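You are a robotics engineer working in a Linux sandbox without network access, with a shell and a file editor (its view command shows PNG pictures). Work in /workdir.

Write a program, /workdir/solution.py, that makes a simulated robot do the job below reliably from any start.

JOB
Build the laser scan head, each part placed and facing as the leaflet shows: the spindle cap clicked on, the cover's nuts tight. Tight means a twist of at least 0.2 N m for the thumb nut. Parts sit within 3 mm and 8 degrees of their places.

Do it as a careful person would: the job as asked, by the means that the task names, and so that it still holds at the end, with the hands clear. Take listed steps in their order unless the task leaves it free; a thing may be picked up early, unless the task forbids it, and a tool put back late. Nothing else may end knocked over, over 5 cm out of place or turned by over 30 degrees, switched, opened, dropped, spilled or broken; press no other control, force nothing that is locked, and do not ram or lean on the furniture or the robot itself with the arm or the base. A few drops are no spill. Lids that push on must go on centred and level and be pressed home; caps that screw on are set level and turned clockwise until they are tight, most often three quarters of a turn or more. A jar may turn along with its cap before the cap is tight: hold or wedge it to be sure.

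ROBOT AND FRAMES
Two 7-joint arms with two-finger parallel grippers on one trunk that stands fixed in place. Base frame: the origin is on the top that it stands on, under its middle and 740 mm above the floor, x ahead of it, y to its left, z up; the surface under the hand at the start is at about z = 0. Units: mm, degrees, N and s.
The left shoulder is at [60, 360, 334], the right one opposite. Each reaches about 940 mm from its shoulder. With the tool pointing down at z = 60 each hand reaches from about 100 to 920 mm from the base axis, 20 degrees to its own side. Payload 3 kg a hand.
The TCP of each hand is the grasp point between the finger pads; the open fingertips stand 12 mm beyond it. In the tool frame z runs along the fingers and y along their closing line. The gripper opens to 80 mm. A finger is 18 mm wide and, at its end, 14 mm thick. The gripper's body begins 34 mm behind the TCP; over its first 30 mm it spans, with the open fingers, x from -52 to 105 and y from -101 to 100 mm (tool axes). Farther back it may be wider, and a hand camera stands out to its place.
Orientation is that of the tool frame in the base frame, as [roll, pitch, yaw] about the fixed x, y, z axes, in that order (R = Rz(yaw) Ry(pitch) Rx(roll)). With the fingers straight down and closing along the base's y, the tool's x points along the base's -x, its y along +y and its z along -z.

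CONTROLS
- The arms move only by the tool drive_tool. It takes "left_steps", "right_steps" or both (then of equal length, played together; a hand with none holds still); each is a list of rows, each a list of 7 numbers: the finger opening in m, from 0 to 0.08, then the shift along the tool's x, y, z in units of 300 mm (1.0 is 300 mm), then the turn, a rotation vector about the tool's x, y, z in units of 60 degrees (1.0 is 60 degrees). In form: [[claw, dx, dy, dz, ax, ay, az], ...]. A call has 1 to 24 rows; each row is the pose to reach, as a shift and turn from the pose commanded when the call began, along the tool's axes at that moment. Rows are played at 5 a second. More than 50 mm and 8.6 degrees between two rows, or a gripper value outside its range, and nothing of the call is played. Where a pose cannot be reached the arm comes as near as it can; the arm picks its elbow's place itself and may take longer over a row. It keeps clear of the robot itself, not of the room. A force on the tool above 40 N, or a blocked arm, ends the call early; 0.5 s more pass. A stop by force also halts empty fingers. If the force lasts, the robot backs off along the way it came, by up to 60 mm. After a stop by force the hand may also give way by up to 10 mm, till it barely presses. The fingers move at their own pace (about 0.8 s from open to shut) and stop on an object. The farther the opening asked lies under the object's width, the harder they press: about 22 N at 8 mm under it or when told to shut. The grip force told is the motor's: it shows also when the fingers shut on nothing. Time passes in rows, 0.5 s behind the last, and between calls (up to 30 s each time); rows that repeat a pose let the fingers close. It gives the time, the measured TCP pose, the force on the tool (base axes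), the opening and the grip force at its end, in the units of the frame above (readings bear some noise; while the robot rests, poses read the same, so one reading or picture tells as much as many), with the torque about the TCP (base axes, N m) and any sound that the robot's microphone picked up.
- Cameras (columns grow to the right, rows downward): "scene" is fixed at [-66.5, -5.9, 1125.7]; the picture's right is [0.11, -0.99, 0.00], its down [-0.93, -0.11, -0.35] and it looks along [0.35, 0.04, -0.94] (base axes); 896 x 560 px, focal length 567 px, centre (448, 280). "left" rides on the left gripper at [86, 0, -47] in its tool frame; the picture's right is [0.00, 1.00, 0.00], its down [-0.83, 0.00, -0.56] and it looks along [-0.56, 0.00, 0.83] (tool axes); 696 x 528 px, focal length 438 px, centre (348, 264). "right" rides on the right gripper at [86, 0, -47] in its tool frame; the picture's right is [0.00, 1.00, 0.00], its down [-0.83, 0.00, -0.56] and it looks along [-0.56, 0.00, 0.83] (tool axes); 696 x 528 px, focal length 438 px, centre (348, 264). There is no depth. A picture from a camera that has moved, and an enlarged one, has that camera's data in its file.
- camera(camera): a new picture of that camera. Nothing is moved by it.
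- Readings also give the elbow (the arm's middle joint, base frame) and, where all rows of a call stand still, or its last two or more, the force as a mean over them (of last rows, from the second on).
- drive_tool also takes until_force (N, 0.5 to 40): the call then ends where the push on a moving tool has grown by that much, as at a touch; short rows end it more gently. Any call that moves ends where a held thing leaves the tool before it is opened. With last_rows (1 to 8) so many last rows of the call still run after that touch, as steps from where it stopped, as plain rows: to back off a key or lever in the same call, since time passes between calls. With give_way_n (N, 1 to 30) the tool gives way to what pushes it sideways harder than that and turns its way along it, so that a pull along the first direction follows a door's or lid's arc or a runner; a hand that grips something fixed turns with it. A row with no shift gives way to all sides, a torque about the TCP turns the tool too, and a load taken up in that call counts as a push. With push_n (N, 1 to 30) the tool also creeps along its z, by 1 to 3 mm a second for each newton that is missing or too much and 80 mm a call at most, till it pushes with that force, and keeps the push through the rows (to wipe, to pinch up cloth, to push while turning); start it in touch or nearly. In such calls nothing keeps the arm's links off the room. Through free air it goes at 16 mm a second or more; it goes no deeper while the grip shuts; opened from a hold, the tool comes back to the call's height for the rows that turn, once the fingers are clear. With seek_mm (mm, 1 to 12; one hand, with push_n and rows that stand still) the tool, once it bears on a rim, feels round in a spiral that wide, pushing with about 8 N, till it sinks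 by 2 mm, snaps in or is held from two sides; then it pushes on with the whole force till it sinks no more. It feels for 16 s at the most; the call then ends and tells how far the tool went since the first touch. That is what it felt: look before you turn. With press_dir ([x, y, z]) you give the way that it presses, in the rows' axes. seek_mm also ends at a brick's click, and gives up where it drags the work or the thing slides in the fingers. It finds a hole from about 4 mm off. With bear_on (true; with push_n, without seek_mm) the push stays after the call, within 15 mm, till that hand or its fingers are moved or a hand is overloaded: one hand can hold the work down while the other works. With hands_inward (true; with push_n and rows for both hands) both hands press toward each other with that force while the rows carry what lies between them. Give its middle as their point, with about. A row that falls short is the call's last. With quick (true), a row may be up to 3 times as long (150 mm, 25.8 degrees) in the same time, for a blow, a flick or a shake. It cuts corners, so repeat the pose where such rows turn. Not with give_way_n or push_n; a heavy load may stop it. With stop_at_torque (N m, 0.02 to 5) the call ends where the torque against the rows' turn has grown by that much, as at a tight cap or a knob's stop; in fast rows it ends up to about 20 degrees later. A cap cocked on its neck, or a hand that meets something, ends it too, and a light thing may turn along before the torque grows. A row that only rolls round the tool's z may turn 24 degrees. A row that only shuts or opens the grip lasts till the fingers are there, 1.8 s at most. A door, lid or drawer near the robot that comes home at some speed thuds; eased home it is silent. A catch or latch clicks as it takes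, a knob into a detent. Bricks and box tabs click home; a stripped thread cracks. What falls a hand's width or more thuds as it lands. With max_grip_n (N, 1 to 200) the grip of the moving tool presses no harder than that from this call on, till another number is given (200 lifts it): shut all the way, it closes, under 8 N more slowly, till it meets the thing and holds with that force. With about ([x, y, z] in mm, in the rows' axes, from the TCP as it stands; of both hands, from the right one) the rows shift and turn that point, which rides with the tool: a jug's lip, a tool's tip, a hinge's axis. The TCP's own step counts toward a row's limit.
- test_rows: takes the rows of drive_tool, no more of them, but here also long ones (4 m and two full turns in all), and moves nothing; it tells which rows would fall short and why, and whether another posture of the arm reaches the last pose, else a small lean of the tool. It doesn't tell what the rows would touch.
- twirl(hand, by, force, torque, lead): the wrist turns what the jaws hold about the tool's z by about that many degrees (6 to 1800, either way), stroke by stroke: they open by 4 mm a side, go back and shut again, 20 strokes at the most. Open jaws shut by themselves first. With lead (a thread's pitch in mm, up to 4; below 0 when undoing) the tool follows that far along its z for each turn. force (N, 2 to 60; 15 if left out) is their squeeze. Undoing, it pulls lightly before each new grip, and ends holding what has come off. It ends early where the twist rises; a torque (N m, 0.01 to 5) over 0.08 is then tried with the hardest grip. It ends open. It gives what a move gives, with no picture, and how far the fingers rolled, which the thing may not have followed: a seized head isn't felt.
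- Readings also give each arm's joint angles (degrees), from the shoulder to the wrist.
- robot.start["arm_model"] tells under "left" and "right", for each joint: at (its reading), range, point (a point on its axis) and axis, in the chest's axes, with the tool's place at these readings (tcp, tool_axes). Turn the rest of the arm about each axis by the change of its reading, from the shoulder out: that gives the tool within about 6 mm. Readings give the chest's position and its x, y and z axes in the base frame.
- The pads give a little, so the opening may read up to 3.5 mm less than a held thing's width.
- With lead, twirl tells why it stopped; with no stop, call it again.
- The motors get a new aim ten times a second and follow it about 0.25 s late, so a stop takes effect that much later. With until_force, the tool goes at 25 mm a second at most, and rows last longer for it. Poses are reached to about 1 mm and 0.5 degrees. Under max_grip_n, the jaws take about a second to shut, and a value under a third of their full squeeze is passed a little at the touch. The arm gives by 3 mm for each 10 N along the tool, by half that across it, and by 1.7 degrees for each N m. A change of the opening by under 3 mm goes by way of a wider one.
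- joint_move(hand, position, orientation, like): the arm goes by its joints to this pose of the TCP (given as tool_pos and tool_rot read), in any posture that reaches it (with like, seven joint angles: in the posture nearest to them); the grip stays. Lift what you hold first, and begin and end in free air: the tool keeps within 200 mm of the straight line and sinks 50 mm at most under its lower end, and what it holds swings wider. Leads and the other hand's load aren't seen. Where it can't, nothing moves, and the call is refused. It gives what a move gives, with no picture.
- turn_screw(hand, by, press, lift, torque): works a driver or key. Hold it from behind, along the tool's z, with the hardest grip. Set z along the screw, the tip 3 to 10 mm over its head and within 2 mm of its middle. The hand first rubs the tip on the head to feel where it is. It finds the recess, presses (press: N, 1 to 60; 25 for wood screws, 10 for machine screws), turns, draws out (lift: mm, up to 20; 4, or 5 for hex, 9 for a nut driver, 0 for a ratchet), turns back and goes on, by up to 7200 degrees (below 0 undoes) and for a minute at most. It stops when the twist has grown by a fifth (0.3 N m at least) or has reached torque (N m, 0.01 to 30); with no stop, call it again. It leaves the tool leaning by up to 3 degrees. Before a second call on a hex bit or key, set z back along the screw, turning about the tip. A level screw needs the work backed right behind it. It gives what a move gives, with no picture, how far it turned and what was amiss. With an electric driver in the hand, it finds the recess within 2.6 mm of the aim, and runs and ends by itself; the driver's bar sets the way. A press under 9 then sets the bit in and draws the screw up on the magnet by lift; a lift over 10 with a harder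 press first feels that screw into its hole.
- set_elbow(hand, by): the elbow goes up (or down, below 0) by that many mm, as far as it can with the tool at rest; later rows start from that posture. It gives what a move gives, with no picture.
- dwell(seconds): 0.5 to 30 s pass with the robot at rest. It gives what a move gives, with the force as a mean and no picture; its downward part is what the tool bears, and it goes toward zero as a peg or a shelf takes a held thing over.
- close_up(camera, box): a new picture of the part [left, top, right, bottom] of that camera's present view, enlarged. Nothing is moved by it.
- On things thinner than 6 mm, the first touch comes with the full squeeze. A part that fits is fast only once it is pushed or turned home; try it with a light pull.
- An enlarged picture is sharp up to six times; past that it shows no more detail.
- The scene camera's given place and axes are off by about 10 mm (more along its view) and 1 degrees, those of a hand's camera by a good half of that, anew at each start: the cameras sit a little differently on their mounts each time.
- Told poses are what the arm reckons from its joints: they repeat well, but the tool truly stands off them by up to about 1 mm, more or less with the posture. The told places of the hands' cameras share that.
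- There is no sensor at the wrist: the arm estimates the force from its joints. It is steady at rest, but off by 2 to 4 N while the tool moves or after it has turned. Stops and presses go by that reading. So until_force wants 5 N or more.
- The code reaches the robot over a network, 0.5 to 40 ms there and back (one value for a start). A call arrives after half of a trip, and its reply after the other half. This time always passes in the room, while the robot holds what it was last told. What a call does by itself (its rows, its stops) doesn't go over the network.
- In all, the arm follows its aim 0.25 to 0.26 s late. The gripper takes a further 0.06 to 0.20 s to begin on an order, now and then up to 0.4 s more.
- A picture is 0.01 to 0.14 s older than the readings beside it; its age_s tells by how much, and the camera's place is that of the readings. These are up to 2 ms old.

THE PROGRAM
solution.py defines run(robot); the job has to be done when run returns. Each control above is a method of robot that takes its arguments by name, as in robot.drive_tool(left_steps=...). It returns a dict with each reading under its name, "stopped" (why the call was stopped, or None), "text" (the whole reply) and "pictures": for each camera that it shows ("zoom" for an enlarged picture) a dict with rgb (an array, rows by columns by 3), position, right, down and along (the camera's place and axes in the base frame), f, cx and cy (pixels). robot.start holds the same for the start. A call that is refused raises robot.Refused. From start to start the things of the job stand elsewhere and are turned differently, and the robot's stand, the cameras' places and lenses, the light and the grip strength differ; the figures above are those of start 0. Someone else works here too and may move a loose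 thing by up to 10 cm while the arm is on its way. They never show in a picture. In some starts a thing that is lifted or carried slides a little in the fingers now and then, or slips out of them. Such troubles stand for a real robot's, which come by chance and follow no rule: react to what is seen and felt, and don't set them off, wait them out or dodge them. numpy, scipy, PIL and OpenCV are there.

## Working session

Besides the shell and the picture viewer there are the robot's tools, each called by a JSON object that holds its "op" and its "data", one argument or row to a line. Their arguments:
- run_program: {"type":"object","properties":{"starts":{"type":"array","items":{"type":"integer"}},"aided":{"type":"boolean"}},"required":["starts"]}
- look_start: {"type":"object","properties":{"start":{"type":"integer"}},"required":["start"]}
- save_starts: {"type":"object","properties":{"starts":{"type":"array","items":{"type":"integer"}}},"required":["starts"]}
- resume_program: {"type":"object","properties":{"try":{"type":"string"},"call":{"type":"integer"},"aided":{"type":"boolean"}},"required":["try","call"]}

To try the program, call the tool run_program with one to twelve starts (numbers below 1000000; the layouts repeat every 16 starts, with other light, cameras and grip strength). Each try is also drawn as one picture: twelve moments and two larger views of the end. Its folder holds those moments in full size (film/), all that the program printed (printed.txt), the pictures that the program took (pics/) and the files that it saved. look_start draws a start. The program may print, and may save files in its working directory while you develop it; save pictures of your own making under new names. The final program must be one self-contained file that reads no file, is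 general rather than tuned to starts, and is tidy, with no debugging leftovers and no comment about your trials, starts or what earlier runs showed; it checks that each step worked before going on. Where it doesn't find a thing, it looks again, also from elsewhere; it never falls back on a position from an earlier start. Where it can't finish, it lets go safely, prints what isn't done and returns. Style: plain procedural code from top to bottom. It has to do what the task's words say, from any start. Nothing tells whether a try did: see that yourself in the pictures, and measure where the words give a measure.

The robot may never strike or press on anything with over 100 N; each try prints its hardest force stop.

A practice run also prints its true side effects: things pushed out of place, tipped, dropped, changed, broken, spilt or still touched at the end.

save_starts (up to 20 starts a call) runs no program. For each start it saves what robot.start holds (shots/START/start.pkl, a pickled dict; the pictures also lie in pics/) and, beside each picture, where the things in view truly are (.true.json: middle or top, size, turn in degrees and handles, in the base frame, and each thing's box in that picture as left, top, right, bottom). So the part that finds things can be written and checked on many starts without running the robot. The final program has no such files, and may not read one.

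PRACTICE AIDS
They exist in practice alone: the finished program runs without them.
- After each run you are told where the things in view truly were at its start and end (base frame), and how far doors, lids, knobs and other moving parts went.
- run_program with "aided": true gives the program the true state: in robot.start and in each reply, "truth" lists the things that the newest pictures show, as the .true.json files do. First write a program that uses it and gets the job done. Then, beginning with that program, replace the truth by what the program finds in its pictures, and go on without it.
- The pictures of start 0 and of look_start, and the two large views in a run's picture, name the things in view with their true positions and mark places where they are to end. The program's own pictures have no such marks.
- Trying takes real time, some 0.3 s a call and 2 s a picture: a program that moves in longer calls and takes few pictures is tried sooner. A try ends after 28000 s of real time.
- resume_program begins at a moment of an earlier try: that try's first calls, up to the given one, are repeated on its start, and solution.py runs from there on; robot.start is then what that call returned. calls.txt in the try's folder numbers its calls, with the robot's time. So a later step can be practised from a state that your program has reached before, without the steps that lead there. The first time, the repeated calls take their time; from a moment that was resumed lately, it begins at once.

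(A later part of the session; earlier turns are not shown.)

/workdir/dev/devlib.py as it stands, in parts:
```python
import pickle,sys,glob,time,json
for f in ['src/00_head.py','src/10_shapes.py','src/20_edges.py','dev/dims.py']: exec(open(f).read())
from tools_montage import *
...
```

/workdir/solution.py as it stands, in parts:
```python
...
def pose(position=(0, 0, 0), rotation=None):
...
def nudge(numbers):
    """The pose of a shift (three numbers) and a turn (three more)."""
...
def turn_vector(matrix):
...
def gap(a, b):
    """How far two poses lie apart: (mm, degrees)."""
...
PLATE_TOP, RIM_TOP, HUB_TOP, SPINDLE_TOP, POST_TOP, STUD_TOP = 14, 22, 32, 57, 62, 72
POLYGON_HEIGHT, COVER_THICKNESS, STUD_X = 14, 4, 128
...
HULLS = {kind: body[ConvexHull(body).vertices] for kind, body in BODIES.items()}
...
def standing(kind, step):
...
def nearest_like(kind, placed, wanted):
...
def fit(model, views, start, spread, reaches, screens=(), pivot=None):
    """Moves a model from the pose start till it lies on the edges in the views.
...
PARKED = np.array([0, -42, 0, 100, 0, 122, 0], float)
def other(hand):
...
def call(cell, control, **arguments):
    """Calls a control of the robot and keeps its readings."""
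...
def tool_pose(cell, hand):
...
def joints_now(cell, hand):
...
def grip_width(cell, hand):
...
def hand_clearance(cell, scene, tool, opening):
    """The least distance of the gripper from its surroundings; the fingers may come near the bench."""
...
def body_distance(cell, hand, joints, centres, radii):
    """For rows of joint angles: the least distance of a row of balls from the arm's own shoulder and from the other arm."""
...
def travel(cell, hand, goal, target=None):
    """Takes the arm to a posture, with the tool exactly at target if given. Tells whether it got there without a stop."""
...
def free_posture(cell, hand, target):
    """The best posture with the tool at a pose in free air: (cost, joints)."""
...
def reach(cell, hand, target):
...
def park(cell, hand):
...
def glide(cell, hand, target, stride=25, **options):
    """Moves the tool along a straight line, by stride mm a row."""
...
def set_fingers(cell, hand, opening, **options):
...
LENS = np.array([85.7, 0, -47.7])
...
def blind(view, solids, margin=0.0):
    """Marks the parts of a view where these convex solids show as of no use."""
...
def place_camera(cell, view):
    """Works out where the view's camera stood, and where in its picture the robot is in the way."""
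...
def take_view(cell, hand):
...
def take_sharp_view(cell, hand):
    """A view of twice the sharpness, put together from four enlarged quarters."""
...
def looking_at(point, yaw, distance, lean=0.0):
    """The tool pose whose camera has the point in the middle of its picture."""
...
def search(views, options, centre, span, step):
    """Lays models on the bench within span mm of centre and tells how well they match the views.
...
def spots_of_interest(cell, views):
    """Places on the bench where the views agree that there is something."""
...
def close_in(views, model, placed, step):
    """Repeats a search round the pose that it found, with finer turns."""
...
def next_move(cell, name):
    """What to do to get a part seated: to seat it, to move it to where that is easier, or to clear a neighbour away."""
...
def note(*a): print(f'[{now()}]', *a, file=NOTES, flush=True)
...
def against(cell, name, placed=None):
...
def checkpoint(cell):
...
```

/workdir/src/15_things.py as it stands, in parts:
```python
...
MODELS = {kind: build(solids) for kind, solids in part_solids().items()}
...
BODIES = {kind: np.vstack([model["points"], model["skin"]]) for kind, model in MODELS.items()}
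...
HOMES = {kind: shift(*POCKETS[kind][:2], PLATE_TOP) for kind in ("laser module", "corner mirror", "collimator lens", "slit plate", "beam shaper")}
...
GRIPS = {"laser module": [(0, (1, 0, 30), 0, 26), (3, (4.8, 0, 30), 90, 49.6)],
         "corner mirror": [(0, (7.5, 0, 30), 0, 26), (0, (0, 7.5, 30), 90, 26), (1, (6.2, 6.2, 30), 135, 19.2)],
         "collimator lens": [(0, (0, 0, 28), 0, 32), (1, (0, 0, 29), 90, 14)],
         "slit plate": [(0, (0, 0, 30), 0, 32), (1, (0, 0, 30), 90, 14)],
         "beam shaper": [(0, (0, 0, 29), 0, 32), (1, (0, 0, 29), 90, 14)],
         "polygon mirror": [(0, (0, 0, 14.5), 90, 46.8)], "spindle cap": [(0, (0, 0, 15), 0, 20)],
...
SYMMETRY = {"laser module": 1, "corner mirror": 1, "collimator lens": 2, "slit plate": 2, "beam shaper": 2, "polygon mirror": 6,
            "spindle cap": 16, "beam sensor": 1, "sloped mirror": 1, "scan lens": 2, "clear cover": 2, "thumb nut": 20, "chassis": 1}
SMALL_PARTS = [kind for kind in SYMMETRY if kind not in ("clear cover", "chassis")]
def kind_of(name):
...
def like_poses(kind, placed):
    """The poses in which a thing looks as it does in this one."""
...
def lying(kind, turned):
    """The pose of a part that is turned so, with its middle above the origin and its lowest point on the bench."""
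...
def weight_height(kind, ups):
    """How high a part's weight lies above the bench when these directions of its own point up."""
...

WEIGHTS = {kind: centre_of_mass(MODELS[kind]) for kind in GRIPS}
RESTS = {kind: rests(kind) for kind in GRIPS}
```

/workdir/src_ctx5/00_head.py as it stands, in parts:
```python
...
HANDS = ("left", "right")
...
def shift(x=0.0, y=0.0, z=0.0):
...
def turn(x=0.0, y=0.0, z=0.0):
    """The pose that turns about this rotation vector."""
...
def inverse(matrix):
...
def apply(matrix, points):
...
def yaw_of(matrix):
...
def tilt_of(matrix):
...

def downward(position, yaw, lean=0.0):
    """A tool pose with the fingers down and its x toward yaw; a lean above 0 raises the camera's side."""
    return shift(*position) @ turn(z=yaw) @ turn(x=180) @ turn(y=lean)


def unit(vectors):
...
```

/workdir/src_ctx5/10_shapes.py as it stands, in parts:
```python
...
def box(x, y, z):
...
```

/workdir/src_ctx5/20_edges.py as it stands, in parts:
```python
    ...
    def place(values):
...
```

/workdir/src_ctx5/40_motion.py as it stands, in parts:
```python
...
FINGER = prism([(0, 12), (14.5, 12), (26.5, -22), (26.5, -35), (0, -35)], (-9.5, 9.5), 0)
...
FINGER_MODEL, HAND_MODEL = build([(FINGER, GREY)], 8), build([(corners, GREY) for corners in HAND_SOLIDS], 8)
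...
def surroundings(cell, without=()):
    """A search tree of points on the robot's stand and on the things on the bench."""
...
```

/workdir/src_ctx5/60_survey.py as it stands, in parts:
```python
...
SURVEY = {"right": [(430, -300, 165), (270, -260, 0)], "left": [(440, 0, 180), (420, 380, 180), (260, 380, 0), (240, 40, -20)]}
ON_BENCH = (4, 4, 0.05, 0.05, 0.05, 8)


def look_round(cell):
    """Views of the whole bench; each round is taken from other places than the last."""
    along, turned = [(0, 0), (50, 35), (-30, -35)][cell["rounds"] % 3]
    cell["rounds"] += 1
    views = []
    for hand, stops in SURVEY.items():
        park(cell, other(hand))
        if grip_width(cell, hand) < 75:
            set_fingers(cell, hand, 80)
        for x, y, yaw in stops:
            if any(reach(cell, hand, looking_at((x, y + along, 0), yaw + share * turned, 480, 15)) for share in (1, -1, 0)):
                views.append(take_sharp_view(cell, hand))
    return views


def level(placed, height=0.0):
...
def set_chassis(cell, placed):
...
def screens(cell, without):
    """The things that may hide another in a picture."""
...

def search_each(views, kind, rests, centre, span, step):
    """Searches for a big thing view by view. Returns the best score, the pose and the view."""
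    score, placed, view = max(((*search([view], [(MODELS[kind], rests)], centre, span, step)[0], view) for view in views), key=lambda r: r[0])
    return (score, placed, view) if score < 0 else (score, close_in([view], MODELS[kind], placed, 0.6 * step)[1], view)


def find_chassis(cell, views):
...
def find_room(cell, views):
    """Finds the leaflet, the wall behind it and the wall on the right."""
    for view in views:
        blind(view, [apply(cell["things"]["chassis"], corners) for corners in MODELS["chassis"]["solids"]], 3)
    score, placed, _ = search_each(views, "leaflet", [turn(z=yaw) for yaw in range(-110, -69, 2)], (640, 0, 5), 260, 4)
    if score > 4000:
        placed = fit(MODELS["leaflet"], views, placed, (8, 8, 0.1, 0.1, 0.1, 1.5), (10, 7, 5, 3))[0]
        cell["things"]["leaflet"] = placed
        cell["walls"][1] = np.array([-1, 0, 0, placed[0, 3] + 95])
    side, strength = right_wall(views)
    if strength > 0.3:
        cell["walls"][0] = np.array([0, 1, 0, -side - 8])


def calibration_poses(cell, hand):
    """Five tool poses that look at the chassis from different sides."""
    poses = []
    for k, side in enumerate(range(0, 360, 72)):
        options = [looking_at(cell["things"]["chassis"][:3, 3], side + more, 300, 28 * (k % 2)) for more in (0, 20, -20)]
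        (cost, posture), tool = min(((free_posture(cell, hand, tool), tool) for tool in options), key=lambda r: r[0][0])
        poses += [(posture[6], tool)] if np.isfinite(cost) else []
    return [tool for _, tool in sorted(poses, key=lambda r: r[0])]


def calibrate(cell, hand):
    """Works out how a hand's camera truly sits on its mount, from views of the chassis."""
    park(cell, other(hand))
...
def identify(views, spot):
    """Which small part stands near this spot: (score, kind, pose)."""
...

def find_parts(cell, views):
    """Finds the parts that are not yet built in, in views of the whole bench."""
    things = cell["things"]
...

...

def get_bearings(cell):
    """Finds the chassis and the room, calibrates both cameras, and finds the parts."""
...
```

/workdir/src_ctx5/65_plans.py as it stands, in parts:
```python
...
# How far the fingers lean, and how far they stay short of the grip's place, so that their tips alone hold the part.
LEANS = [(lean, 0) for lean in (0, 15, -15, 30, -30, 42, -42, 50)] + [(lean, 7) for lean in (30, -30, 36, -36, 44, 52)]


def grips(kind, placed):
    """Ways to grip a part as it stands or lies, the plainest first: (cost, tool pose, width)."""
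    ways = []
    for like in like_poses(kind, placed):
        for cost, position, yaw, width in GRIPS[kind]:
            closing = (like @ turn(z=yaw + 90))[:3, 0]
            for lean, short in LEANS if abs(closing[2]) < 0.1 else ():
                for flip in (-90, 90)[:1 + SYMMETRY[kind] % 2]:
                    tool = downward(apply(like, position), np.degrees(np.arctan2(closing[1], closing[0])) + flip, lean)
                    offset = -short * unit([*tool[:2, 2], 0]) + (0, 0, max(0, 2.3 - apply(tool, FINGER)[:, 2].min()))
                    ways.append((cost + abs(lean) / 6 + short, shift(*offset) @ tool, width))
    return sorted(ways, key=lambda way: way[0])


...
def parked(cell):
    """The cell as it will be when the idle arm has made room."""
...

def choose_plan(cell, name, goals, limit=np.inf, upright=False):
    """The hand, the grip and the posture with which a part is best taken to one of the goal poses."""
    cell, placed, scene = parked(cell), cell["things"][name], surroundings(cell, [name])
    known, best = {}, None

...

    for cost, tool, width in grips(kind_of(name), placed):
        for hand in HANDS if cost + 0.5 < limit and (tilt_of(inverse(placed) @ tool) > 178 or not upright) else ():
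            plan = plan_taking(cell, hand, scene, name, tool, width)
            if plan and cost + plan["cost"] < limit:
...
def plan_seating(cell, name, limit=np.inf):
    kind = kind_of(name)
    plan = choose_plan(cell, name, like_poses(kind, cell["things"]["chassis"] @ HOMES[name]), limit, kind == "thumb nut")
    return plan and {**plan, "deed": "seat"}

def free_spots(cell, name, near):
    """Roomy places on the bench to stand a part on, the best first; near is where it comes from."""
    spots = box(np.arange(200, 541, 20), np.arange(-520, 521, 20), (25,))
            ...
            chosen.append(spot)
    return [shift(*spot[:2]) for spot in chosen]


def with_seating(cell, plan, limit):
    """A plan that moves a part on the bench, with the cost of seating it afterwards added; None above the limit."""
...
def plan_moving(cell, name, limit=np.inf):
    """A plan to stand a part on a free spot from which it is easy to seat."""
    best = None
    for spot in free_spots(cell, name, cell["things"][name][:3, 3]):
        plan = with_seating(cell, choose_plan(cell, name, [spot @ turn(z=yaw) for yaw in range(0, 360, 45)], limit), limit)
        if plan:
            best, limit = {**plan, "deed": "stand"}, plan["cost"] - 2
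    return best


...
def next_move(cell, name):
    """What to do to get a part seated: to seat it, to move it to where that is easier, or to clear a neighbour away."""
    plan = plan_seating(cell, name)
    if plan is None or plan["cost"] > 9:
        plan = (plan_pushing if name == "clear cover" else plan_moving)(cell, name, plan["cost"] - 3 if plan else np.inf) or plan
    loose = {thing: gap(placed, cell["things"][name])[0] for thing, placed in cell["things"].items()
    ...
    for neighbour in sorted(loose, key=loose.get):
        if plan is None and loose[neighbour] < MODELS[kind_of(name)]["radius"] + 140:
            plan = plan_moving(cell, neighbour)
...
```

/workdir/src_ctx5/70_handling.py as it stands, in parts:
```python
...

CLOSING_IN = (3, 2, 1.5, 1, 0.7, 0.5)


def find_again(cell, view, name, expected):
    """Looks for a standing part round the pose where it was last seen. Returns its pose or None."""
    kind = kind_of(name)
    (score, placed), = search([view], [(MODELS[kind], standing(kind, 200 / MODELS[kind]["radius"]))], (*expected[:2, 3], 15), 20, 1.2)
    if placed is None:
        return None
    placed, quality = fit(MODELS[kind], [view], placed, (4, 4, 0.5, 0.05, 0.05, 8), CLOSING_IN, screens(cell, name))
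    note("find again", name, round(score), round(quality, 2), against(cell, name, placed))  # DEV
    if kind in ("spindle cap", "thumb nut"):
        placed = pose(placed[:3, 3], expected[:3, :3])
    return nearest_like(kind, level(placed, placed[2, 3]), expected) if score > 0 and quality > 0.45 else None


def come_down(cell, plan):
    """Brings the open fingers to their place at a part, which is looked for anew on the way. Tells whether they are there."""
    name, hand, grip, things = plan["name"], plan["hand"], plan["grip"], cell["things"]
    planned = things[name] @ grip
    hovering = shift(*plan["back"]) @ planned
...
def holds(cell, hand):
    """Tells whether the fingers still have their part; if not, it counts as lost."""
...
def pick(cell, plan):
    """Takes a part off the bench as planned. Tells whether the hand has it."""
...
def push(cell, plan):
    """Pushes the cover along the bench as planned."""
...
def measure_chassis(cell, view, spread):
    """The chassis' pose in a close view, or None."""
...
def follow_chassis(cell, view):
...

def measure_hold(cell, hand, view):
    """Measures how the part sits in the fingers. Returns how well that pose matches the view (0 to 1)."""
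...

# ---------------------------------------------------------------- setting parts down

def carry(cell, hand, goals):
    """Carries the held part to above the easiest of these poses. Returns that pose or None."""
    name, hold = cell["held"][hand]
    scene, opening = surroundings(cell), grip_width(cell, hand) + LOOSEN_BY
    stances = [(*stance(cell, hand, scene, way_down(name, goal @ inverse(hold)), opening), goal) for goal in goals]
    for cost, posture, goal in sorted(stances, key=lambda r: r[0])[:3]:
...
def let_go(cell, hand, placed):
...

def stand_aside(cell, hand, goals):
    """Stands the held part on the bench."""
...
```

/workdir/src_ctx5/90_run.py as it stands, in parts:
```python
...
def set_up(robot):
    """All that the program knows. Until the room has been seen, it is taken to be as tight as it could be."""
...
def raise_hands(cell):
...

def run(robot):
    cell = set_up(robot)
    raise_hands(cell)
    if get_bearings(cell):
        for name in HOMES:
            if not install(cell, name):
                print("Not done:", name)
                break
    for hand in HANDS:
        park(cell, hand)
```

```bash
cd /workdir && python - <<'EOF'
def sub(path, old, new):
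    s=open(path).read(); assert s.count(old)==1,(path,old,s.count(old)); open(path,'w').write(s.replace(old,new))
sub('src/15_things.py','''

WEIGHTS = {kind''','''

def settles_in(kind, up):
    """The rest into which a part falls for sure when it is let go with this direction upward, and by what angle."""
    rest = max((like for rest in RESTS[kind] for like in like_poses(kind, rest)), key=lambda like: like[2, :3] @ up)
    angle = np.arccos(min(rest[2, :3] @ up, 1))
    sweep = np.linspace(0, 1.3 * angle + 0.17, 8)[:, None]
    heights = weight_height(kind, np.cos(sweep) * rest[2, :3] + np.sin(sweep) * unit(up - np.cos(angle) * rest[2, :3]))
    return (rest if angle < 0.04 or np.diff(heights).min() > 0 else None), np.degrees(angle)


WEIGHTS = {kind''')

p='src/65_plans.py'
sub(p,'''    """Ways to grip a part as it stands or lies, the plainest first: (cost, tool pose, width)."""
    ways = []
    for like in like_poses(kind, placed):
        for cost, position, yaw, width in GRIPS[kind]:
            closing = (like @ turn(z=yaw + 90))[:3, 0]
            for lean, short in LEANS if abs(closing[2]) < 0.1 else ():
                for flip in (-90, 90)[:1 + SYMMETRY[kind] % 2]:
                    tool = downward(apply(like, position), np.degrees(np.arctan2(closing[1], closing[0])) + flip, lean)
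                    offset = -short * unit([*tool[:2, 2], 0]) + (0, 0, max(0, 2.3 - apply(tool, FINGER)[:, 2].min()))
                    ways.append((cost + abs(lean) / 6 + short, shift(*offset) @ tool, width))
    return sorted(ways, key=lambda way: way[0])
''','''    """Ways to grip an upright part: (cost, tool pose, width)."""
    ways = []
    for like in like_poses(kind, placed):
        for cost, position, yaw, width in GRIPS[kind]:
            for lean, short in LEANS:
                for flip in (0, 180)[:1 + SYMMETRY[kind] % 2]:
                    tool = downward(apply(like, position), yaw_of(like) + yaw + flip, lean)
                    offset = -short * unit([*tool[:2, 2], 0]) + (0, 0, max(0, 2.3 - apply(tool, FINGER)[:, 2].min()))
                    ways.append((cost + abs(lean) / 6 + short, shift(*offset) @ tool, width))
    return ways


def headroom(up):
    """How high the TCP must stay above the bench with this direction of the tool upward."""
    return max(2.3 - (FINGER @ up).min(), 5 - (HAND_MODEL["corners"] @ up).min())


def turning_grips(kind, placed):
    """Ways to grip a fallen part and set it down with another lean: (cost, tool pose, width, its pose then, its rest)."""
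    heading = placed[:3, 2] if abs(placed[2, 2]) < 0.95 else placed[:3, 0]
    offsets, ways = box(np.arange(-30, 31, 2.0), (0,), np.arange(-36, 21, 2.0)), []
    for yaw in np.degrees(np.arctan2(heading[1], heading[0])) + np.arange(0, 360, 90):
        for lean in TURNING_LEANS:
            tool = downward(apply(placed, WEIGHTS[kind]), yaw, lean)
            body = apply(inverse(tool) @ placed, BODIES[kind])
            low, high = body[:, 1].min(), body[:, 1].max()
            contact = np.min([(np.abs(body[side, None] - offsets - (0, 0, 1))[..., ::2] < (8.5, 10)).all(2).sum(0)
                              for side in (body[:, 1] < low + 1, body[:, 1] > high - 1)], 0)
            costs = 30 / (contact + 0.01) + np.linalg.norm(offsets, axis=1) / 20
            fits = (contact >= 4) & (body[:, 2].min() - offsets[:, 2] > -30) & (apply(tool, offsets)[:, 2] > headroom(tool[2, :3]))
            for second in TURNING_LEANS if fits.any() and high - low < 65 else ():
                after = downward((0, 0, 0), 0, second)
                turned = after @ inverse(tool) @ placed
                rest, angle = settles_in(kind, turned[2, :3])
                clear = fits & (offsets @ after[2, :3] - (body @ after[2, :3]).min() > headroom(after[2, :3]))
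                if rest is not None and clear.any():
                    best = np.argmin(np.where(clear, costs, np.inf))
                    ways.append((costs[best] + (abs(lean) + abs(second)) / 20 + angle / 5, tool @ shift(*offsets[best]) @ shift(y=(low + high) / 2),
                                 high - low, lying(kind, turned), rest))
    return ways
''')
sub(p,'''(30, -30, 36, -36, 44, 52)]
''','''(30, -30, 36, -36, 44, 52)]
TURNING_LEANS = (0, 15, -15, 30, -30, -36, -41, 41, 48, 54, 60)
''')
sub(p,'''def choose_plan(cell, name, goals, limit=np.inf, upright=False):
    """The hand, the grip and the posture with which a part is best taken to one of the goal poses."""
    cell, placed, scene = parked(cell), cell["things"][name], surroundings(cell, [name])
''','''def choose_plan(cell, name, options, limit=np.inf):
    """The hand, the grip and the posture with which a part is best moved; options are (cost, tool pose, width, goal poses)."""
    cell, scene = parked(cell), surroundings(cell, [name])
''')
sub(p,'''    for cost, tool, width in grips(kind_of(name), placed):
        for hand in HANDS if cost + 0.5 < limit and (tilt_of(inverse(placed) @ tool) > 178 or not upright) else ():
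''','''    for cost, tool, width, goals in sorted(options, key=lambda option: option[0]):
        for hand in HANDS if cost + 0.5 < limit else ():
''')
sub(p,'''    kind = kind_of(name)
    plan = choose_plan(cell, name, like_poses(kind, cell["things"]["chassis"] @ HOMES[name]), limit, kind == "thumb nut")
''','''    """A plan to take an upright part straight to its place. A nut is gripped from right above, so that it can be turned."""
    kind = kind_of(name)
    goals = like_poses(kind, cell["things"]["chassis"] @ HOMES[name])
    plan = choose_plan(cell, name, [(cost, tool, width, goals) for cost, tool, width in grips(kind, cell["things"][name])
                                    if kind != "thumb nut" or tilt_of(tool) > 178], limit)
''')
sub(p,'''    return [shift(*spot[:2]) for spot in chosen]
''','''    return [[shift(*spot[:2]) @ turn(z=yaw) for yaw in range(0, 360, 45)] for spot in chosen]
''')
sub(p,'''"""Roomy places on the bench to stand a part on, the best first; near is where it comes from."""''','''"""Roomy places on the bench to stand a part on, each as a list of poses, the best first; near is where it comes from."""''')
sub(p,'''    best = None
    for spot in free_spots(cell, name, cell["things"][name][:3, 3]):
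        plan = with_seating(cell, choose_plan(cell, name, [spot @ turn(z=yaw) for yaw in range(0, 360, 45)], limit), limit)
        if plan:
            best, limit = {**plan, "deed": "stand"}, plan["cost"] - 2
    return best
''','''    placed, best = cell["things"][name], None
    for spot in free_spots(cell, name, placed[:3, 3]):
        plan = with_seating(cell, choose_plan(cell, name, [(*grip, spot) for grip in grips(kind_of(name), placed)], limit), limit)
        if plan:
            best, limit = {**plan, "deed": "stand"}, plan["cost"] - 2
    return best


def plan_turning(cell, name, spot, limit):
    """A plan to turn a fallen part toward upright and set it down on a spot."""
    placed = cell["things"][name]
    return choose_plan(cell, name, [(cost + tilt_of(rest) / 10, tool, width, [goal @ turned for goal in spot])
                                    for cost, tool, width, turned, rest in turning_grips(kind_of(name), placed)
                                    if tilt_of(rest) < max(tilt_of(placed) - 20, 1)], limit)


def plan_righting(cell, name):
    """A plan to turn a fallen part toward upright, or else to lay it where there is room to do so."""
    placed = cell["things"][name]
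    spots = free_spots(cell, name, placed[:3, 3])[:2]
    ways = [way for way in turning_grips(kind_of(name), placed) if abs(tilt_of(way[4]) - tilt_of(placed)) <= 20]
    plan = next(filter(None, (plan_turning(cell, name, spot, 35) for spot in spots)), None)
    for spot in spots if ways and not plan else ():
        rest = min(ways, key=lambda way: way[0])[3]
        for goal in spot:
            if not plan and plan_turning({**cell, "things": {**cell["things"], name: goal @ rest}}, name, spot, 30):
                plan = choose_plan(cell, name, [(cost, tool, width, [goal @ facing(turned, rest)]) for cost, tool, width, turned, _ in ways])
    return plan and {**plan, "deed": "turn"}
''')
sub(p,'''    plan = plan_seating(cell, name)
    if plan is None or plan["cost"] > 9:
''','''    fallen = tilt_of(cell["things"][name]) > 8
    plan = plan_righting(cell, name) if fallen else plan_seating(cell, name)
    if not fallen and (plan is None or plan["cost"] > 9):
''')
sub(p,'''    """What to do to get a part seated: to seat it, to move it to where that is easier, or to clear a neighbour away."""''',
'''    """What to do to get a part seated: to right it, to seat it, to move it to where that is easier, or to clear a neighbour away."""''')
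sub(p,'''        if plan is None and loose[neighbour] < MODELS[kind_of(name)]["radius"] + 140:''','''        if plan is None and loose[neighbour] < MODELS[kind_of(name)]["radius"] + 140 and tilt_of(cell["things"][neighbour]) < 8:''')
sub('src/00_head.py','''def downward(''','''def facing(matrix, wanted):
    """The pose turned about the upright through the origin till it is most like the wanted one."""
    between = wanted[:3, :3] @ matrix[:3, :3].T
    return turn(z=np.degrees(np.arctan2(between[1, 0] - between[0, 1], between[0, 0] + between[1, 1]))) @ matrix


def downward(''')
EOF
cat > dev/t_turn.py <<'EOF'
exec(open('/workdir/dev/lib.py').read())
for kind in SMALL_PARTS:
    for rest in RESTS[kind][1:]:
        t0=time.time(); W=turning_grips(kind,shift(300,200)@rest); dt=time.time()-t0
        G=sorted([w for w in W if tilt_of(w[4])<max(tilt_of(rest)-20,1)],key=lambda w:w[0]+tilt_of(w[4])/10)
        S=[w for w in W if abs(tilt_of(w[4])-tilt_of(rest))<=20]
        def d(w):
            hold=inverse(w[1])@shift(300,200)@rest; T2=w[3]@inverse(hold)
            ln=lambda T:np.degrees(np.arctan2(T[2,0],-T[2,2]))
            return f'c{w[0]:.1f} w{w[2]:.0f} {ln(w[1]):.0f}>{ln(T2):.0f} z{w[1][2,3]:.0f}>{T2[2,3]:.0f} to{tilt_of(w[4]):.0f}'
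        print(kind[:8],rest[2,:3].round(1),f'{dt:.1f}s',len(G),len(S),' | '.join(d(w) for w in G[:3]))
EOF
python dev/t_turn.py
```

```text
laser mo [-0. -1.  0.] 0.7s 50 296 c5.9 w50 -30>60 z18>29 to0 | c6.0 w50 54>-36 z22>22 to0 | c6.0 w50 -36>54 z22>23 to0
laser mo [0. 1. 0.] 0.6s 54 290 c5.8 w50 -36>54 z21>22 to0 | c5.9 w50 -30>60 z19>29 to0 | c6.1 w50 54>-36 z23>22 to0
laser mo [1. 0. 0.] 1.0s 38 278 c5.6 w26 54>-36 z25>21 to0 | c5.7 w26 -36>54 z23>30 to0 | c5.7 w26 -30>60 z24>30 to0
laser mo [ 0.  0. -1.] 0.8s 134 200 c5.5 w26 54>-36 z22>22 to90 | c5.5 w26 -36>54 z21>24 to90 | c5.7 w26 -30>60 z23>29 to90
laser mo [-0.9  0.   0.5] 0.7s 66 108 c4.1 w26 -30>30 z26>19 to0 | c4.1 w26 30>-30 z26>19 to0 | c4.2 w26 60>-0 z29>21 to0
corner m [-1.  0.  0.] 0.5s 15 294 c7.3 w26 54>-30 z22>18 to0 | c7.8 w26 -36>48 z23>18 to0 | c7.9 w26 -30>48 z19>18 to0
corner m [-0. -1.  0.] 0.5s 15 294 c7.3 w26 54>-30 z22>18 to0 | c8.0 w26 -30>48 z19>18 to0 | c8.0 w26 -36>48 z23>18 to0
corner m [ 0.6  0.6 -0.5] 0.1s 68 174 c13.3 w37 -36>54 z21>27 to0 | c13.4 w37 54>-36 z23>22 to0 | c13.4 w37 -30>60 z19>30 to0
corner m [0. 1. 0.] 0.5s 34 288 c6.6 w26 54>-36 z26>21 to0 | c6.8 w26 54>-30 z23>18 to0 | c6.8 w26 -36>48 z21>18 to0
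corner m [1. 0. 0.] 0.5s 34 288 c6.6 w26 54>-36 z26>21 to0 | c6.8 w26 -36>54 z23>22 to0 | c6.9 w26 54>-30 z23>18 to0
corner m [-0. -0. -1.] 0.5s 218 140 c5.6 w26 60>-30 z31>18 to90 | c5.7 w26 60>-30 z31>18 to90 | c5.8 w26 54>-36 z32>21 to90
collimat [1. 0. 0.] 0.3s 11 260 c6.9 w32 48>-41 z18>30 to0 | c7.0 w32 -30>60 z19>29 to0 | c7.1 w32 -30>54 z17>25 to0
collimat [ 0. -1.  0.] 0.6s 34 279 c5.3 w14 54>-36 z22>23 to0 | c5.4 w14 -36>54 z21>24 to0 | c5.6 w14 -30>60 z21>30 to0
slit pla [1. 0. 0.] 0.4s 11 259 c6.8 w32 -30>60 z18>29 to0 | c6.8 w32 48>-41 z18>30 to0 | c7.1 w32 -30>54 z18>24 to0
slit pla [0. 1. 0.] 0.6s 30 254 c5.3 w14 -36>54 z21>24 to0 | c5.4 w14 54>-36 z22>26 to0 | c5.6 w14 -30>60 z20>30 to0
slit pla [ 0. -0. -1.] 0.6s 167 128 c5.4 w14 54>-36 z22>22 to90 | c5.4 w14 54>-36 z22>22 to90 | c5.4 w14 -36>54 z23>23 to90
beam sha [1. 0. 0.] 0.4s 11 259 c7.0 w32 -30>60 z18>31 to0 | c7.1 w32 48>-41 z18>33 to0 | c7.2 w32 -30>54 z18>25 to0
beam sha [0. 1. 0.] 0.6s 34 250 c5.3 w15 -36>54 z21>24 to0 | c5.3 w15 54>-36 z22>23 to0 | c5.6 w15 -30>60 z21>30 to0
beam sha [ 0.  0. -1.] 0.7s 159 140 c5.5 w15 -36>54 z23>22 to90 | c5.5 w15 54>-36 z22>22 to90 | c5.5 w15 -36>54 z23>22 to90
polygon  [-1.  0.  0.] 0.6s 38 180 c9.5 w54 -36>41 z27>18 to0 | c9.6 w54 54>-30 z22>18 to0 | c9.6 w54 -36>48 z28>18 to0
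spindle  [ 0.  0. -1.] 0.4s 47 180 c8.5 w20 -30>48 z18>18 to90 | c8.5 w20 -30>48 z18>18 to90 | c8.5 w20 -30>48 z18>18 to90
spindle  [-0.9 -0.4  0. ] 0.5s 22 108 c8.6 w20 -30>48 z19>19 to0 | c8.7 w20 48>-30 z18>20 to0 | c9.0 w20 -30>41 z19>18 to0
beam sen [1. 0. 0.] 0.4s 16 258 c6.6 w22 -36>54 z22>22 to0 | c6.8 w22 -30>60 z20>29 to0 | c6.8 w22 48>-36 z18>21 to0
beam sen [0. 1. 0.] 0.4s 21 295 c6.3 w24 -30>60 z19>30 to0 | c6.3 w24 -36>54 z21>26 to0 | c6.5 w24 48>-41 z19>31 to0
beam sen [ 0. -1.  0.] 0.4s 21 294 c6.3 w24 -36>54 z21>26 to0 | c6.4 w24 -30>60 z19>30 to0 | c6.5 w24 48>-41 z19>31 to0
beam sen [-1.   0.   0.3] 0.3s 32 224 c4.8 w22 -30>41 z18>18 to0 | c4.8 w22 41>-30 z18>21 to0 | c5.1 w22 -15>54 z18>23 to0
beam sen [ 0.  0. -1.] 0.4s 125 158 c6.6 w22 54>-36 z26>21 to90 | c6.6 w22 60>-30 z30>19 to90 | c6.7 w22 -36>48 z23>17 to90
sloped m [1. 0. 0.] 0.4s 24 136 c7.0 w50 -36>54 z21>24 to0 | c7.2 w50 48>-36 z19>22 to0 | c7.3 w50 -30>54 z19>22 to0
sloped m [-0.7  0.  -0.7] 0.3s 11 166 c14.5 w50 -36>60 z23>29 to90 | c14.8 w50 54>-41 z23>31 to90 | c15.1 w50 -30>60 z19>30 to90
sloped m [-0. -1.  0.] 0.6s 42 166 c6.3 w22 60>-30 z32>18 to0 | c6.6 w22 -41>48 z31>19 to0 | c6.6 w22 -36>48 z28>18 to0
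sloped m [0. 1. 0.] 0.6s 42 164 c6.4 w22 60>-30 z32>18 to0 | c6.7 w22 -36>48 z28>18 to0 | c6.7 w22 54>-30 z27>19 to0
scan len [1. 0. 0.] 0.5s 13 247 c7.3 w56 -30>60 z18>31 to0 | c7.4 w56 48>-36 z18>22 to0 | c7.6 w56 -30>54 z18>23 to0
scan len [ 0. -0. -1.] 0.8s 140 176 c5.0 w16 -30>60 z20>29 to90 | c5.0 w16 -30>60 z20>29 to90 | c5.0 w16 -36>54 z21>28 to90
scan len [-0. -1.  0.] 0.9s 48 202 c5.1 w16 60>-30 z30>19 to0 | c5.2 w16 54>-36 z27>21 to0 | c5.2 w16 -41>48 z31>19 to0
thumb nu [ 0.  0. -1.] 0.6s 34 201 c8.4 w27 -30>48 z18>20 to90 | c8.5 w27 -30>48 z18>20 to90 | c8.5 w27 48>-30 z18>18 to90
thumb nu [-0.4 -0.9  0. ] 0.7s 33 111 c6.8 w26 -36>48 z21>18 to0 | c7.0 w26 48>-36 z20>22 to0 | c7.1 w26 54>-30 z22>18 to0
thumb nu [0.8 0.2 0.5] 0.5s 58 80 c4.3 w27 -15>41 z20>18 to0 | c4.3 w27 41>-15 z19>18 to0 | c4.8 w27 -30>30 z19>18 to0
```

```bash
cd /workdir && python - <<'EOF'
def sub(path, old, new):
    s=open(path).read(); assert s.count(old)==1,(path,old,s.count(old)); open(path,'w').write(s.replace(old,new))
def between(path,a,b,new):
    s=open(path).read(); i=s.index(a); j=s.index(b,i) if b else len(s); open(path,'w').write(s[:i]+new+s[j:])
p='src/60_survey.py'
sub(p,'''        park(cell, other(hand))
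        if grip_width(cell, hand) < 75:
            set_fingers(cell, hand, 80)
        for x, y, yaw in stops:''','''        make_way(cell, hand)
        for x, y, yaw in stops:''')
sub(p,'''def look_round(cell):''','''def make_way(cell, hand):
    """Gets ready to look with a hand: the other arm is out of the way, and its own fingers are out of the picture."""
    park(cell, other(hand))
    if grip_width(cell, hand) < 75 and not cell["held"][hand]:
        set_fingers(cell, hand, 80)


def look_round(cell):''')
between(p,'def calibration_poses','def calibrate(','''def poses_round(cell, hand, point, distance, leans):
    """Tool poses that look at a point from as many sides as there are leans, and how hard they are to take."""
    poses, total = [], 0.0
    for k, lean in enumerate(leans):
        for farther in (0, 80):
            options = [looking_at(point, 360 * k / len(leans) + more, distance + farther, lean + farther / 5) for more in (0, 20, -20)]
            (cost, posture), tool = min(((free_posture(parked(cell), hand, tool), tool) for tool in options), key=lambda r: r[0][0])
            total += min(cost, 12)
            if np.isfinite(cost):
                poses.append((posture[6], tool))
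                break
    return total, [tool for _, tool in sorted(poses, key=lambda r: r[0])]


''')
sub(p,'''    park(cell, other(hand))
    sightings = []
    for tool in calibration_poses(cell, hand):''','''    make_way(cell, hand)
    sightings = []
    for tool in poses_round(cell, hand, cell["things"]["chassis"][:3, 3], 300, (0, 28, 0, 28, 0))[1]:''')
between(p,'def find_parts','def get_bearings','''def leave_out(views, name, placed):
    for view in views:
        blind(view, [apply(placed, corners) for corners in MODELS[kind_of(name)]["solids"]], 6 if name == "leaflet" else 3)


def find_parts(cell, views, wanted):
    """Finds upright parts in views of the whole bench; what is known or found is left out of the views."""
    things = cell["things"]
    before = {name: things.pop(name) for name in wanted if name in things}
    for view in views:
        place_camera(cell, view)
    for name, placed in things.items():
        leave_out(views, name, placed)
    for centre in ((320, -330, 12), (320, 250, 12)):
        if "clear cover" in wanted and "clear cover" not in things:
            model = MODELS["clear cover"]
            (score, placed), = search(views, [(model, standing("clear cover", 3))], centre, 330, 2.5)
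            if score > 1500:
                things["clear cover"] = level(fit(model, views, close_in(views, model, placed, 1.5)[1], ON_BENCH, (3, 2, 1.5, 1))[0])
                leave_out(views, "clear cover", things["clear cover"])
    found = []
    for spot in spots_of_interest(cell, views):
        if all(score < 600 or np.linalg.norm(spot - placed[:3, 3]) > MODELS[kind]["radius"] + 12 for score, kind, placed in found):
            found.append(identify(views, spot))
    matches = [(score + 3000 * (name in before and gap(before[name], placed)[0] < 8), name, placed)
               for score, kind, placed in found for name in wanted if kind_of(name) == kind and score > 300]
    for score, name, placed in sorted(matches, key=lambda r: -r[0]):
        if name not in things and all(np.linalg.norm(placed[:2, 3] - taken[:2, 3]) > 20 for taken in things.values()):
            things[name] = level(fit(MODELS[kind_of(name)], views, placed, ON_BENCH, (2, 1.5, 1))[0])
            leave_out(views, name, things[name])
            if not before or name not in before or score < 3000: note(name, round(score), against(cell, name))  # DEV


''')
sub(p,'''    for view in views:
        blind(view, [apply(cell["things"]["chassis"], corners) for corners in MODELS["chassis"]["solids"]], 3)
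    score, placed, _ = search_each(views, "leaflet"''','''    leave_out(views, "chassis", cell["things"]["chassis"])
    score, placed, _ = search_each(views, "leaflet"''')
s=open(p).read(); i=s.index('def leave_out'); j=s.index('def find_parts'); blk=s[i:j]; s=s[:i]+s[j:]; s=s.replace('def search_each',blk+'def search_each'); open(p,'w').write(s)
sub(p,'find_parts(cell, views)\n                return True','find_parts(cell, views, list(HOMES))\n                return True')
sub(p,'ON_BENCH = (4, 4, 0.05, 0.05, 0.05, 8)\n','ON_BENCH = (4, 4, 0.05, 0.05, 0.05, 8)\nCLOSING_IN = (3, 2, 1.5, 1, 0.7, 0.5)\n')

open('src/62_lost.py','w').write('''

# ---------------------------------------------------------------- finding a part that has been moved or has fallen

def look_closely(cell, point, distance):
    """Sharp views of a point from up to four sides, by the hand that takes them most easily."""
    (_, tools), hand = min(((poses_round(cell, hand, point, distance, (-10,) * 4), hand) for hand in HANDS), key=lambda r: r[0][0])
    make_way(cell, hand)
    return [take_sharp_view(cell, hand) for tool in tools if reach(cell, hand, tool)]


def search_rests(views, kind, spot, span, step):
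    """Searches for a part in all its rests, on a floor 15 mm under the spot. Returns (score, pose), the best first."""
    model = MODELS[kind]
    options = [(model, [shift(z=spot[2] - 15) @ turn(z=first + more) @ rest for more in np.arange(0, 90, 250 * step / model["radius"])])
               for rest in RESTS[kind] for first in (0, 90, 180, 270)]
    return sorted((result for result in search(views, options, spot, span, step) if result[1] is not None), key=lambda r: -r[0])


def how_it_lies(cell, views, name, spots, span):
    """The pose in which a part best matches close views round some spots: (worth, quality, pose)."""
    model, results = MODELS[kind_of(name)], [(-np.inf, 0.0, None)]
    for spot in spots:
        spread = (4, 4, 0.5, 1, 1, 8) if spot[2] < 20 else (4, 4, 5, 10, 10, 8)
        for _, placed in search_rests(views, kind_of(name), spot, span, 1.2)[:8]:
            placed, quality = fit(model, views, placed, spread, (4, *CLOSING_IN), screens(cell, name), pose(apply(placed, model["middle"])))
            (score, _), = search(views, [(model, [shift(*-placed[:2, 3]) @ placed])], (*placed[:2, 3], spot[2]), 1.3, 1.2)
            results.append((score + 1500 * quality, quality, placed))
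    for r in sorted(results[1:], key=lambda r: -r[0])[:3]: note("  lies", name, round(r[0] - 1500 * r[1]), round(r[1], 2), r[2][2, :3], against(cell, name, r[2]))  # DEV
    return max(results, key=lambda r: r[0])


def inspect(cell, name, spot):
    """Looks for a part closely at a spot, however it may lie. Tells whether it is there."""
    cell["things"].pop(name, None)
    checkpoint(cell)  # DEV
    _, quality, placed = how_it_lies(cell, look_closely(cell, spot, 220 + MODELS[kind_of(name)]["radius"]), name, [spot], 25)
    if quality > 0.5:
        cell["things"][name] = level(placed, placed[2, 3]) if tilt_of(placed) < 4 else placed
    return name in cell["things"]


def locate(cell, name):
    """Looks over the whole bench anew, and for this part also on the chassis."""
    things, kind = cell["things"], kind_of(name)
    things.pop(name, None)
    checkpoint(cell)  # DEV
    views = look_round(cell)
    if not find_chassis(cell, views):
        return
    set_chassis(cell, level(fit(MODELS["chassis"], views, things["chassis"], (4, 4, 0.05, 0.05, 0.05, 2), (4, *CLOSING_IN), screens(cell, "chassis"))[0]))
    find_parts(cell, views, [part for part in HOMES if part != name and part not in cell["built"]])
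    leads = [result for spot in spots_of_interest(cell, views)[:8] for result in search_rests(views, kind, spot, 36, 1.8)[:1]]
    note("leads", name, [(round(s), p[:2, 3].round().tolist()) for s, p in leads])  # DEV
    for score, placed in sorted(leads, key=lambda r: -r[0])[:3]:
        if score > 150 and inspect(cell, name, (*apply(placed, MODELS[kind]["middle"])[:2], 15)):
            return
    floor = POST_TOP + COVER_THICKNESS if kind == "clear cover" or "clear cover" in cell["built"] else (PLATE_TOP + RIM_TOP) / 2
    spots = apply(things["chassis"], box((-100, 0, 100), (-45, 45), (floor + 15,)))
    _, quality, placed = how_it_lies(cell, look_closely(cell, spots.mean(0), 340), name, spots, 70)
    if quality > 0.4:
        inspect(cell, name, (*apply(placed, MODELS[kind]["middle"])[:2], floor + 15))
''')

p='src/70_handling.py'
between(p,'CLOSING_IN = ','def come_down','''def find_again(cell, view, name, expected):
    """Looks for a part round the pose where it was last seen. Returns its pose or None."""
    kind = kind_of(name)
    model, upright = MODELS[kind], tilt_of(expected) < 4
    yaws = np.arange(0, 360 / SYMMETRY[kind], 200 / model["radius"]) if upright else (-7, 0, 7)
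    middle = (*expected[:2, 3], 15 + max(0, apply(expected, HULLS[kind])[:, 2].min() - 2))
    (score, placed), = search([view], [(model, [turn(z=yaw) @ shift(*-expected[:2, 3]) @ expected for yaw in yaws])], middle, 20, 1.2)
    if placed is None:
        return None
    placed, quality = fit(model, [view], placed, (4, 4, 0.5, 0.05, 0.05, 8), CLOSING_IN, screens(cell, name), pose(placed[:3, 3]))
    note("find again", name, round(score), round(quality, 2), against(cell, name, placed))  # DEV
    if upright and kind in ("spindle cap", "thumb nut"):
        placed = pose(placed[:3, 3], expected[:3, :3])
    return nearest_like(kind, placed, expected) if (score > 0 or middle[2] > 20) and quality > 0.45 else None


''')
between(p,'def measure_hold','# ---------------------------------------------------------------- setting parts down','''def measure_hold(cell, hand, views):
    """Measures how the part sits in the fingers, also if it has slid. Tells whether it was found there."""
    name, hold = cell["held"][hand]
    model, tool, hiding = MODELS[kind_of(name)], tool_pose(cell, hand), screens(cell, name)
    firm = (1.5, 0.7, 1, 0.4, 0.7, 0.6) if name == "clear cover" else (0.4, 0.7, 0.4, 0.4, 0.4, 0.8)
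    placed, quality = fit(model, views, tool @ hold, firm, CLOSING_IN[2 * (name != "clear cover"):], hiding, tool)
    if quality < 0.85:
        slid, better = max((fit(model, views, tool @ nudge((x, 0, z, 0, angle, 0)) @ hold, (2, 0.5, 2, 0.4, 4, 0.8), CLOSING_IN, hiding, tool)
                            for x in (-4, 0, 4) for z in (0, 5) for angle in (-8, 0, 8)), key=lambda r: r[1])
        if better > quality + 0.15:
            note("SLID", round(quality, 2), round(better, 2))  # DEV
            placed, quality = slid, better
    change = inverse(tool) @ placed @ inverse(hold)  # DEV
    note("hold", round(quality, 2), change[:3, 3], turn_vector(change), against(cell, name, placed))  # DEV
    cell["held"][hand] = (name, inverse(tool) @ placed)
    return quality > 0.3


def bring_watcher(cell, hand, points):
    """Takes a free hand to where its camera sees these points past the other arm."""
    scene, options = surroundings(cell, ["chassis", *cell["built"]]), []
    for side in range(0, 360, 20):
        for lean in (-15, 5):
            tool = looking_at(points.mean(0), side, 340, lean)
            rays = np.linspace(points, apply(tool, LENS), 30).reshape(1, -1, 3)
            sight = min(body_distance(cell, hand, PARKED, rays, np.full(rays.shape[1], -1))[0], scene.query(rays)[0].min())
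            if sight > 5:
                cost, posture = free_posture(cell, hand, tool)
                options += [(cost + 3 * abs(tool[:3, 0] @ unit(points[1] - points[0])), posture, tool)] if np.isfinite(cost) else []
    return any(travel(cell, hand, posture, tool) for _, posture, tool in sorted(options, key=lambda option: option[0])[:5])


def take_bearings(cell, hand, watched):
    """Measures the chassis and the held part, if watched also through the other hand's camera. Tells whether both were found."""
    views = [take_view(cell, hand)]
    found = follow_chassis(cell, views[0])
    if watched:
        view = take_sharp_view(cell, other(hand))
        seen = measure_chassis(cell, view, (2, 2, 2, 0.3, 0.3, 0.5))
        if seen is not None:
            view["camera"] = cell["things"]["chassis"] @ inverse(seen) @ view["camera"]
            views, found = views + [view], True
    return measure_hold(cell, hand, views) and found


''')
between(p,'def stand_aside',None,'''def set_down(cell, hand, goals):
    """Sets the held part on the bench. Tells whether it did."""
    hold = cell["held"][hand][1]
    goal = carry(cell, hand, goals)
    if goal is None:
        return False
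    name, tool = cell["held"][hand][0], goal @ inverse(hold)
    if measure_hold(cell, hand, [take_view(cell, hand)]) and gap(hold, cell["held"][hand][1])[1] < 3:
        tool = goal @ inverse(cell["held"][hand][1])
    glide(cell, hand, shift(z=20) @ tool, until_force=15)
    reply = glide(cell, hand, shift(z=-1) @ tool, 3, until_force=8)
    note("stood", reply["stopped"] is not None, tool_pose(cell, hand)[:3, 3] - tool[:3, 3], reply[hand + "_wrist_force"])  # DEV
    if not holds(cell, hand):
        return False
    let_go(cell, hand, goal)
    return True


def put_back(cell, hand, origin):
    """Frees the hand of a part that could not be seated: it goes back to where it came from, or else to a free spot."""
    name = cell["held"][hand][0]
    glide(cell, hand, shift(z=max(0, 170 - tool_pose(cell, hand)[2, 3])) @ tool_pose(cell, hand))
    park(cell, other(hand))
    rest = lying(kind_of(name), origin) if tilt_of(origin) > 8 else np.eye(4)
    for goals in [[origin]] * (apply(origin, HULLS[kind_of(name)])[:, 2].min() < 5) + [
            [goal @ rest for goal in spot] for spot in free_spots(cell, name, origin[:3, 3])]:
        if holds(cell, hand):
            set_down(cell, hand, goals)


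def press_home(cell, hand, tool, kind):
    """Lowers the held part into its place; tool is where the tool then stands. Tells whether it got there."""
    force, beyond = (24, 9) if kind == "spindle cap" else (10, 1.5)
    height = np.inf
    for _ in range(4):
        reply = glide(cell, hand, shift(z=-beyond) @ tool, 2, until_force=force)
        before, height = height, tool_pose(cell, hand)[2, 3] - tool[2, 3]
        note("down", reply["stopped"] is not None, tool_pose(cell, hand)[:3, 3] - tool[:3, 3], reply[hand + "_wrist_force"], reply.get("heard"))  # DEV
        if "snap" in str(reply.get("heard")) if kind == "spindle cap" else height < 1.6:
            return True
        if height > before - 0.3 or not holds(cell, hand):
            break
    if kind == "spindle cap" or not holds(cell, hand):
        return False
    call(cell, "drive_tool", **{hand + "_steps": [[0] * 7] * 2}, push_n=10, seek_mm=4, press_dir=(-tool[2, :3]).tolist())
    note("SEEK", cell["readings"]["stopped"], tool_pose(cell, hand)[:3, 3] - tool[:3, 3])  # DEV
    return tool_pose(cell, hand)[2, 3] - tool[2, 3] < 1.6


def roll_room(cell, hand, tool):
    """How far the hand can roll about its axis from this pose: degrees back and forth."""
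    scene, ends = surroundings(cell, ["chassis", *cell["built"]]), []
    low, high = cell["arms"][hand]["range"][6] + (10, -10) - joints_now(cell, hand)[6]
    for step in (-5, 5):
        angle = 0
        while low < angle + step < high and abs(angle) < 140 and hand_clearance(cell, scene, tool @ turn(z=angle + step), 40) > 5:
            angle += step
        ends.append(angle)
    return max(ends[0], min(ends[1], 70) - 140), min(ends[1], max(ends[0], -70) + 140)


def screw_down(cell, hand, tool):
    """Sets the held nut on its stud and turns it, stroke by stroke; tool is where the tool stands when the nut is down.

    Tells whether the twist rose as that of a tight nut does.
    """
    back, forth = roll_room(cell, hand, tool)
    glide(cell, hand, shift(z=2) @ tool, 1.5, until_force=6)
    note("on stud", back, forth, tool_pose(cell, hand)[:3, 3] - tool[:3, 3])  # DEV
    stroke, rolled, tight = max(forth, 10), 0, 0
    while rolled < 2700 and tight < 2:
        reply = call(cell, "twirl", hand=hand, by=stroke, force=30, torque=0.4, lead=1)
        cell["opening"][hand] = grip_width(cell, hand)
        rolled += max(reply.get("fingers rolled", 0), 15)
        tight += bool(tight or reply["stopped"] and rolled > 1800)
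        if reply["stopped"] or tight: note("twirl", rolled, reply["stopped"], tool_pose(cell, hand)[:3, 3] - tool[:3, 3], reply.get("heard"))  # DEV
        if tight < 2:
            glide(cell, hand, tool @ turn(z=back))
        stroke = max(min(forth - back, 35 if tight else 140), 10)
    return tight > 0


def is_home(cell, name, placed):
    home = cell["things"]["chassis"] @ HOMES[name]
    distance, angle = gap(placed, nearest_like(kind_of(name), home, placed))
    return distance < 2.5 and (tilt_of(placed) if SYMMETRY[kind_of(name)] > 2 else angle) < 5


def looks_seated(cell, hand, name):
    """Checks by eye a part that the hand has just left in its place."""
    view = take_view(cell, hand)
    home = inverse(cell["things"]["chassis"]) @ cell["things"][name]
    follow_chassis(cell, view)
    home = cell["things"]["chassis"] @ home
    placed, quality = fit(MODELS[kind_of(name)], [view], home, (1.5, 1.5, 1.5, 1.5, 1.5, 2), CLOSING_IN, screens(cell, name))
    note("seated", round(quality, 2), (inverse(home) @ placed)[:3, 3], turn_vector(inverse(home) @ placed), against(cell, name))  # DEV
    return quality > 0.4 and is_home(cell, name, placed)


def seat(cell, hand):
    """Carries the held part to its place on the chassis and sets it in. Tells whether it is there."""
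    name, things = cell["held"][hand][0], cell["things"]
    kind = kind_of(name)
    goal = carry(cell, hand, like_poses(kind, things["chassis"] @ HOMES[name]))
    if goal is None:
        return False
    home = inverse(things["chassis"]) @ goal
    entry = ENTRIES.get(kind, RIM_TOP) - home[2, 3]

    def tool_at(height):
        return shift(z=height) @ things["chassis"] @ home @ inverse(cell["held"][hand][1])

    def lower_to(height, watched):
        if not (holds(cell, hand) and take_bearings(cell, hand, watched)):
            return False
        if kind == "thumb nut" and (tilt_of(cell["held"][hand][1]) < 176 or np.linalg.norm(cell["held"][hand][1][:2, 3]) > 2):
            return False
        return not glide(cell, hand, tool_at(height), until_force=15)["stopped"] and holds(cell, hand)

    watched = (kind == "clear cover" and lower_to(45, False) | holds(cell, hand)
               and bring_watcher(cell, other(hand), apply(goal, [(x, 0, 25) for x in (-STUD_X, STUD_X)])))
    for _ in range(3):
        if not (lower_to(entry + 10, watched) and lower_to(entry + 3, watched)):
            return False
        felt = screw_down(cell, hand, tool_at(0)) if kind == "thumb nut" else press_home(cell, hand, tool_at(0), kind)
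        if kind == "thumb nut" or felt and holds(cell, hand):
            let_go(cell, hand, things["chassis"] @ home)
            return looks_seated(cell, hand, name) or felt and kind in ("spindle cap", "thumb nut")
        glide(cell, hand, shift(z=entry + 25) @ tool_pose(cell, hand))
    return False


def install(cell, name):
    """Gets one part into its place, whatever happens to it on the way. Tells whether it is there."""
    things = cell["things"]
    for _ in range(14):
        if name not in things:
            locate(cell, name)
            if name in things and name != "spindle cap" and is_home(cell, name, things[name]):
                return True
            continue
        checkpoint(cell)  # DEV
        plan = next_move(cell, name)
        note("PLAN", name, plan and (plan["name"], plan["hand"], plan["deed"], float(round(plan["cost"], 1)), round(float(plan["width"]), 1), round(tilt_of(plan["grip"])), plan["posture"].round().tolist()))  # DEV
        if plan is None:
            cell["refused"].clear()
            del things[name]
        elif plan["deed"] == "push":
            push(cell, plan)
        else:
            hand, origin = plan["hand"], things[plan["name"]]
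            if not pick(cell, plan):
                continue
            if plan["deed"] == "seat" and seat(cell, hand):
                return True
            if plan["deed"] != "seat" and set_down(cell, hand, [plan["goal"]]):
                if plan["deed"] == "turn":
                    inspect(cell, name, (*apply(plan["goal"], WEIGHTS[kind_of(name)])[:2], 15))
                continue
            if holds(cell, hand):
                put_back(cell, hand, origin)
            if holds(cell, hand):
                return False
            things.pop(name, None)
    return False
''')
sub(p,'''# ---------------------------------------------------------------- setting parts down

''','''# ---------------------------------------------------------------- setting parts down

# The height at which a part first meets what guides it, where that is not a pocket's rim.
ENTRIES = {"polygon mirror": SPINDLE_TOP, "spindle cap": SPINDLE_TOP, "clear cover": STUD_TOP, "thumb nut": STUD_TOP}


''')
between('src/90_run.py','def run(robot)',None,'''def run(robot):
    cell = set_up(robot)
    raise_hands(cell)
    if get_bearings(cell):
        for name in HOMES:
            if not install(cell, name):
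                break
            cell["built"].append(name)
            set_chassis(cell, cell["things"]["chassis"])
    for hand in HANDS:
        park(cell, hand)
    left = [name for name in HOMES if name not in cell["built"]]
    print("Not done: " + ", ".join(left) if left else "The scan head is built.")
''')
EOF
./build.sh dev && python -m pyflakes solution.py 2>/dev/null | head; sed -i 's/plan_moving\b/plan_moving/' dev/t_plan.py; python dev/t_plan.py 7
```

```text
1865 solution.py
7 t=10 corner mirror [183. 254.] right c=4.3 w=26 lean=15 j5=8 STAND [340. 380.]; clear cover [ 291. -389.] left c=1.7 w=16 lean=0 j5=-0 SIDE
```

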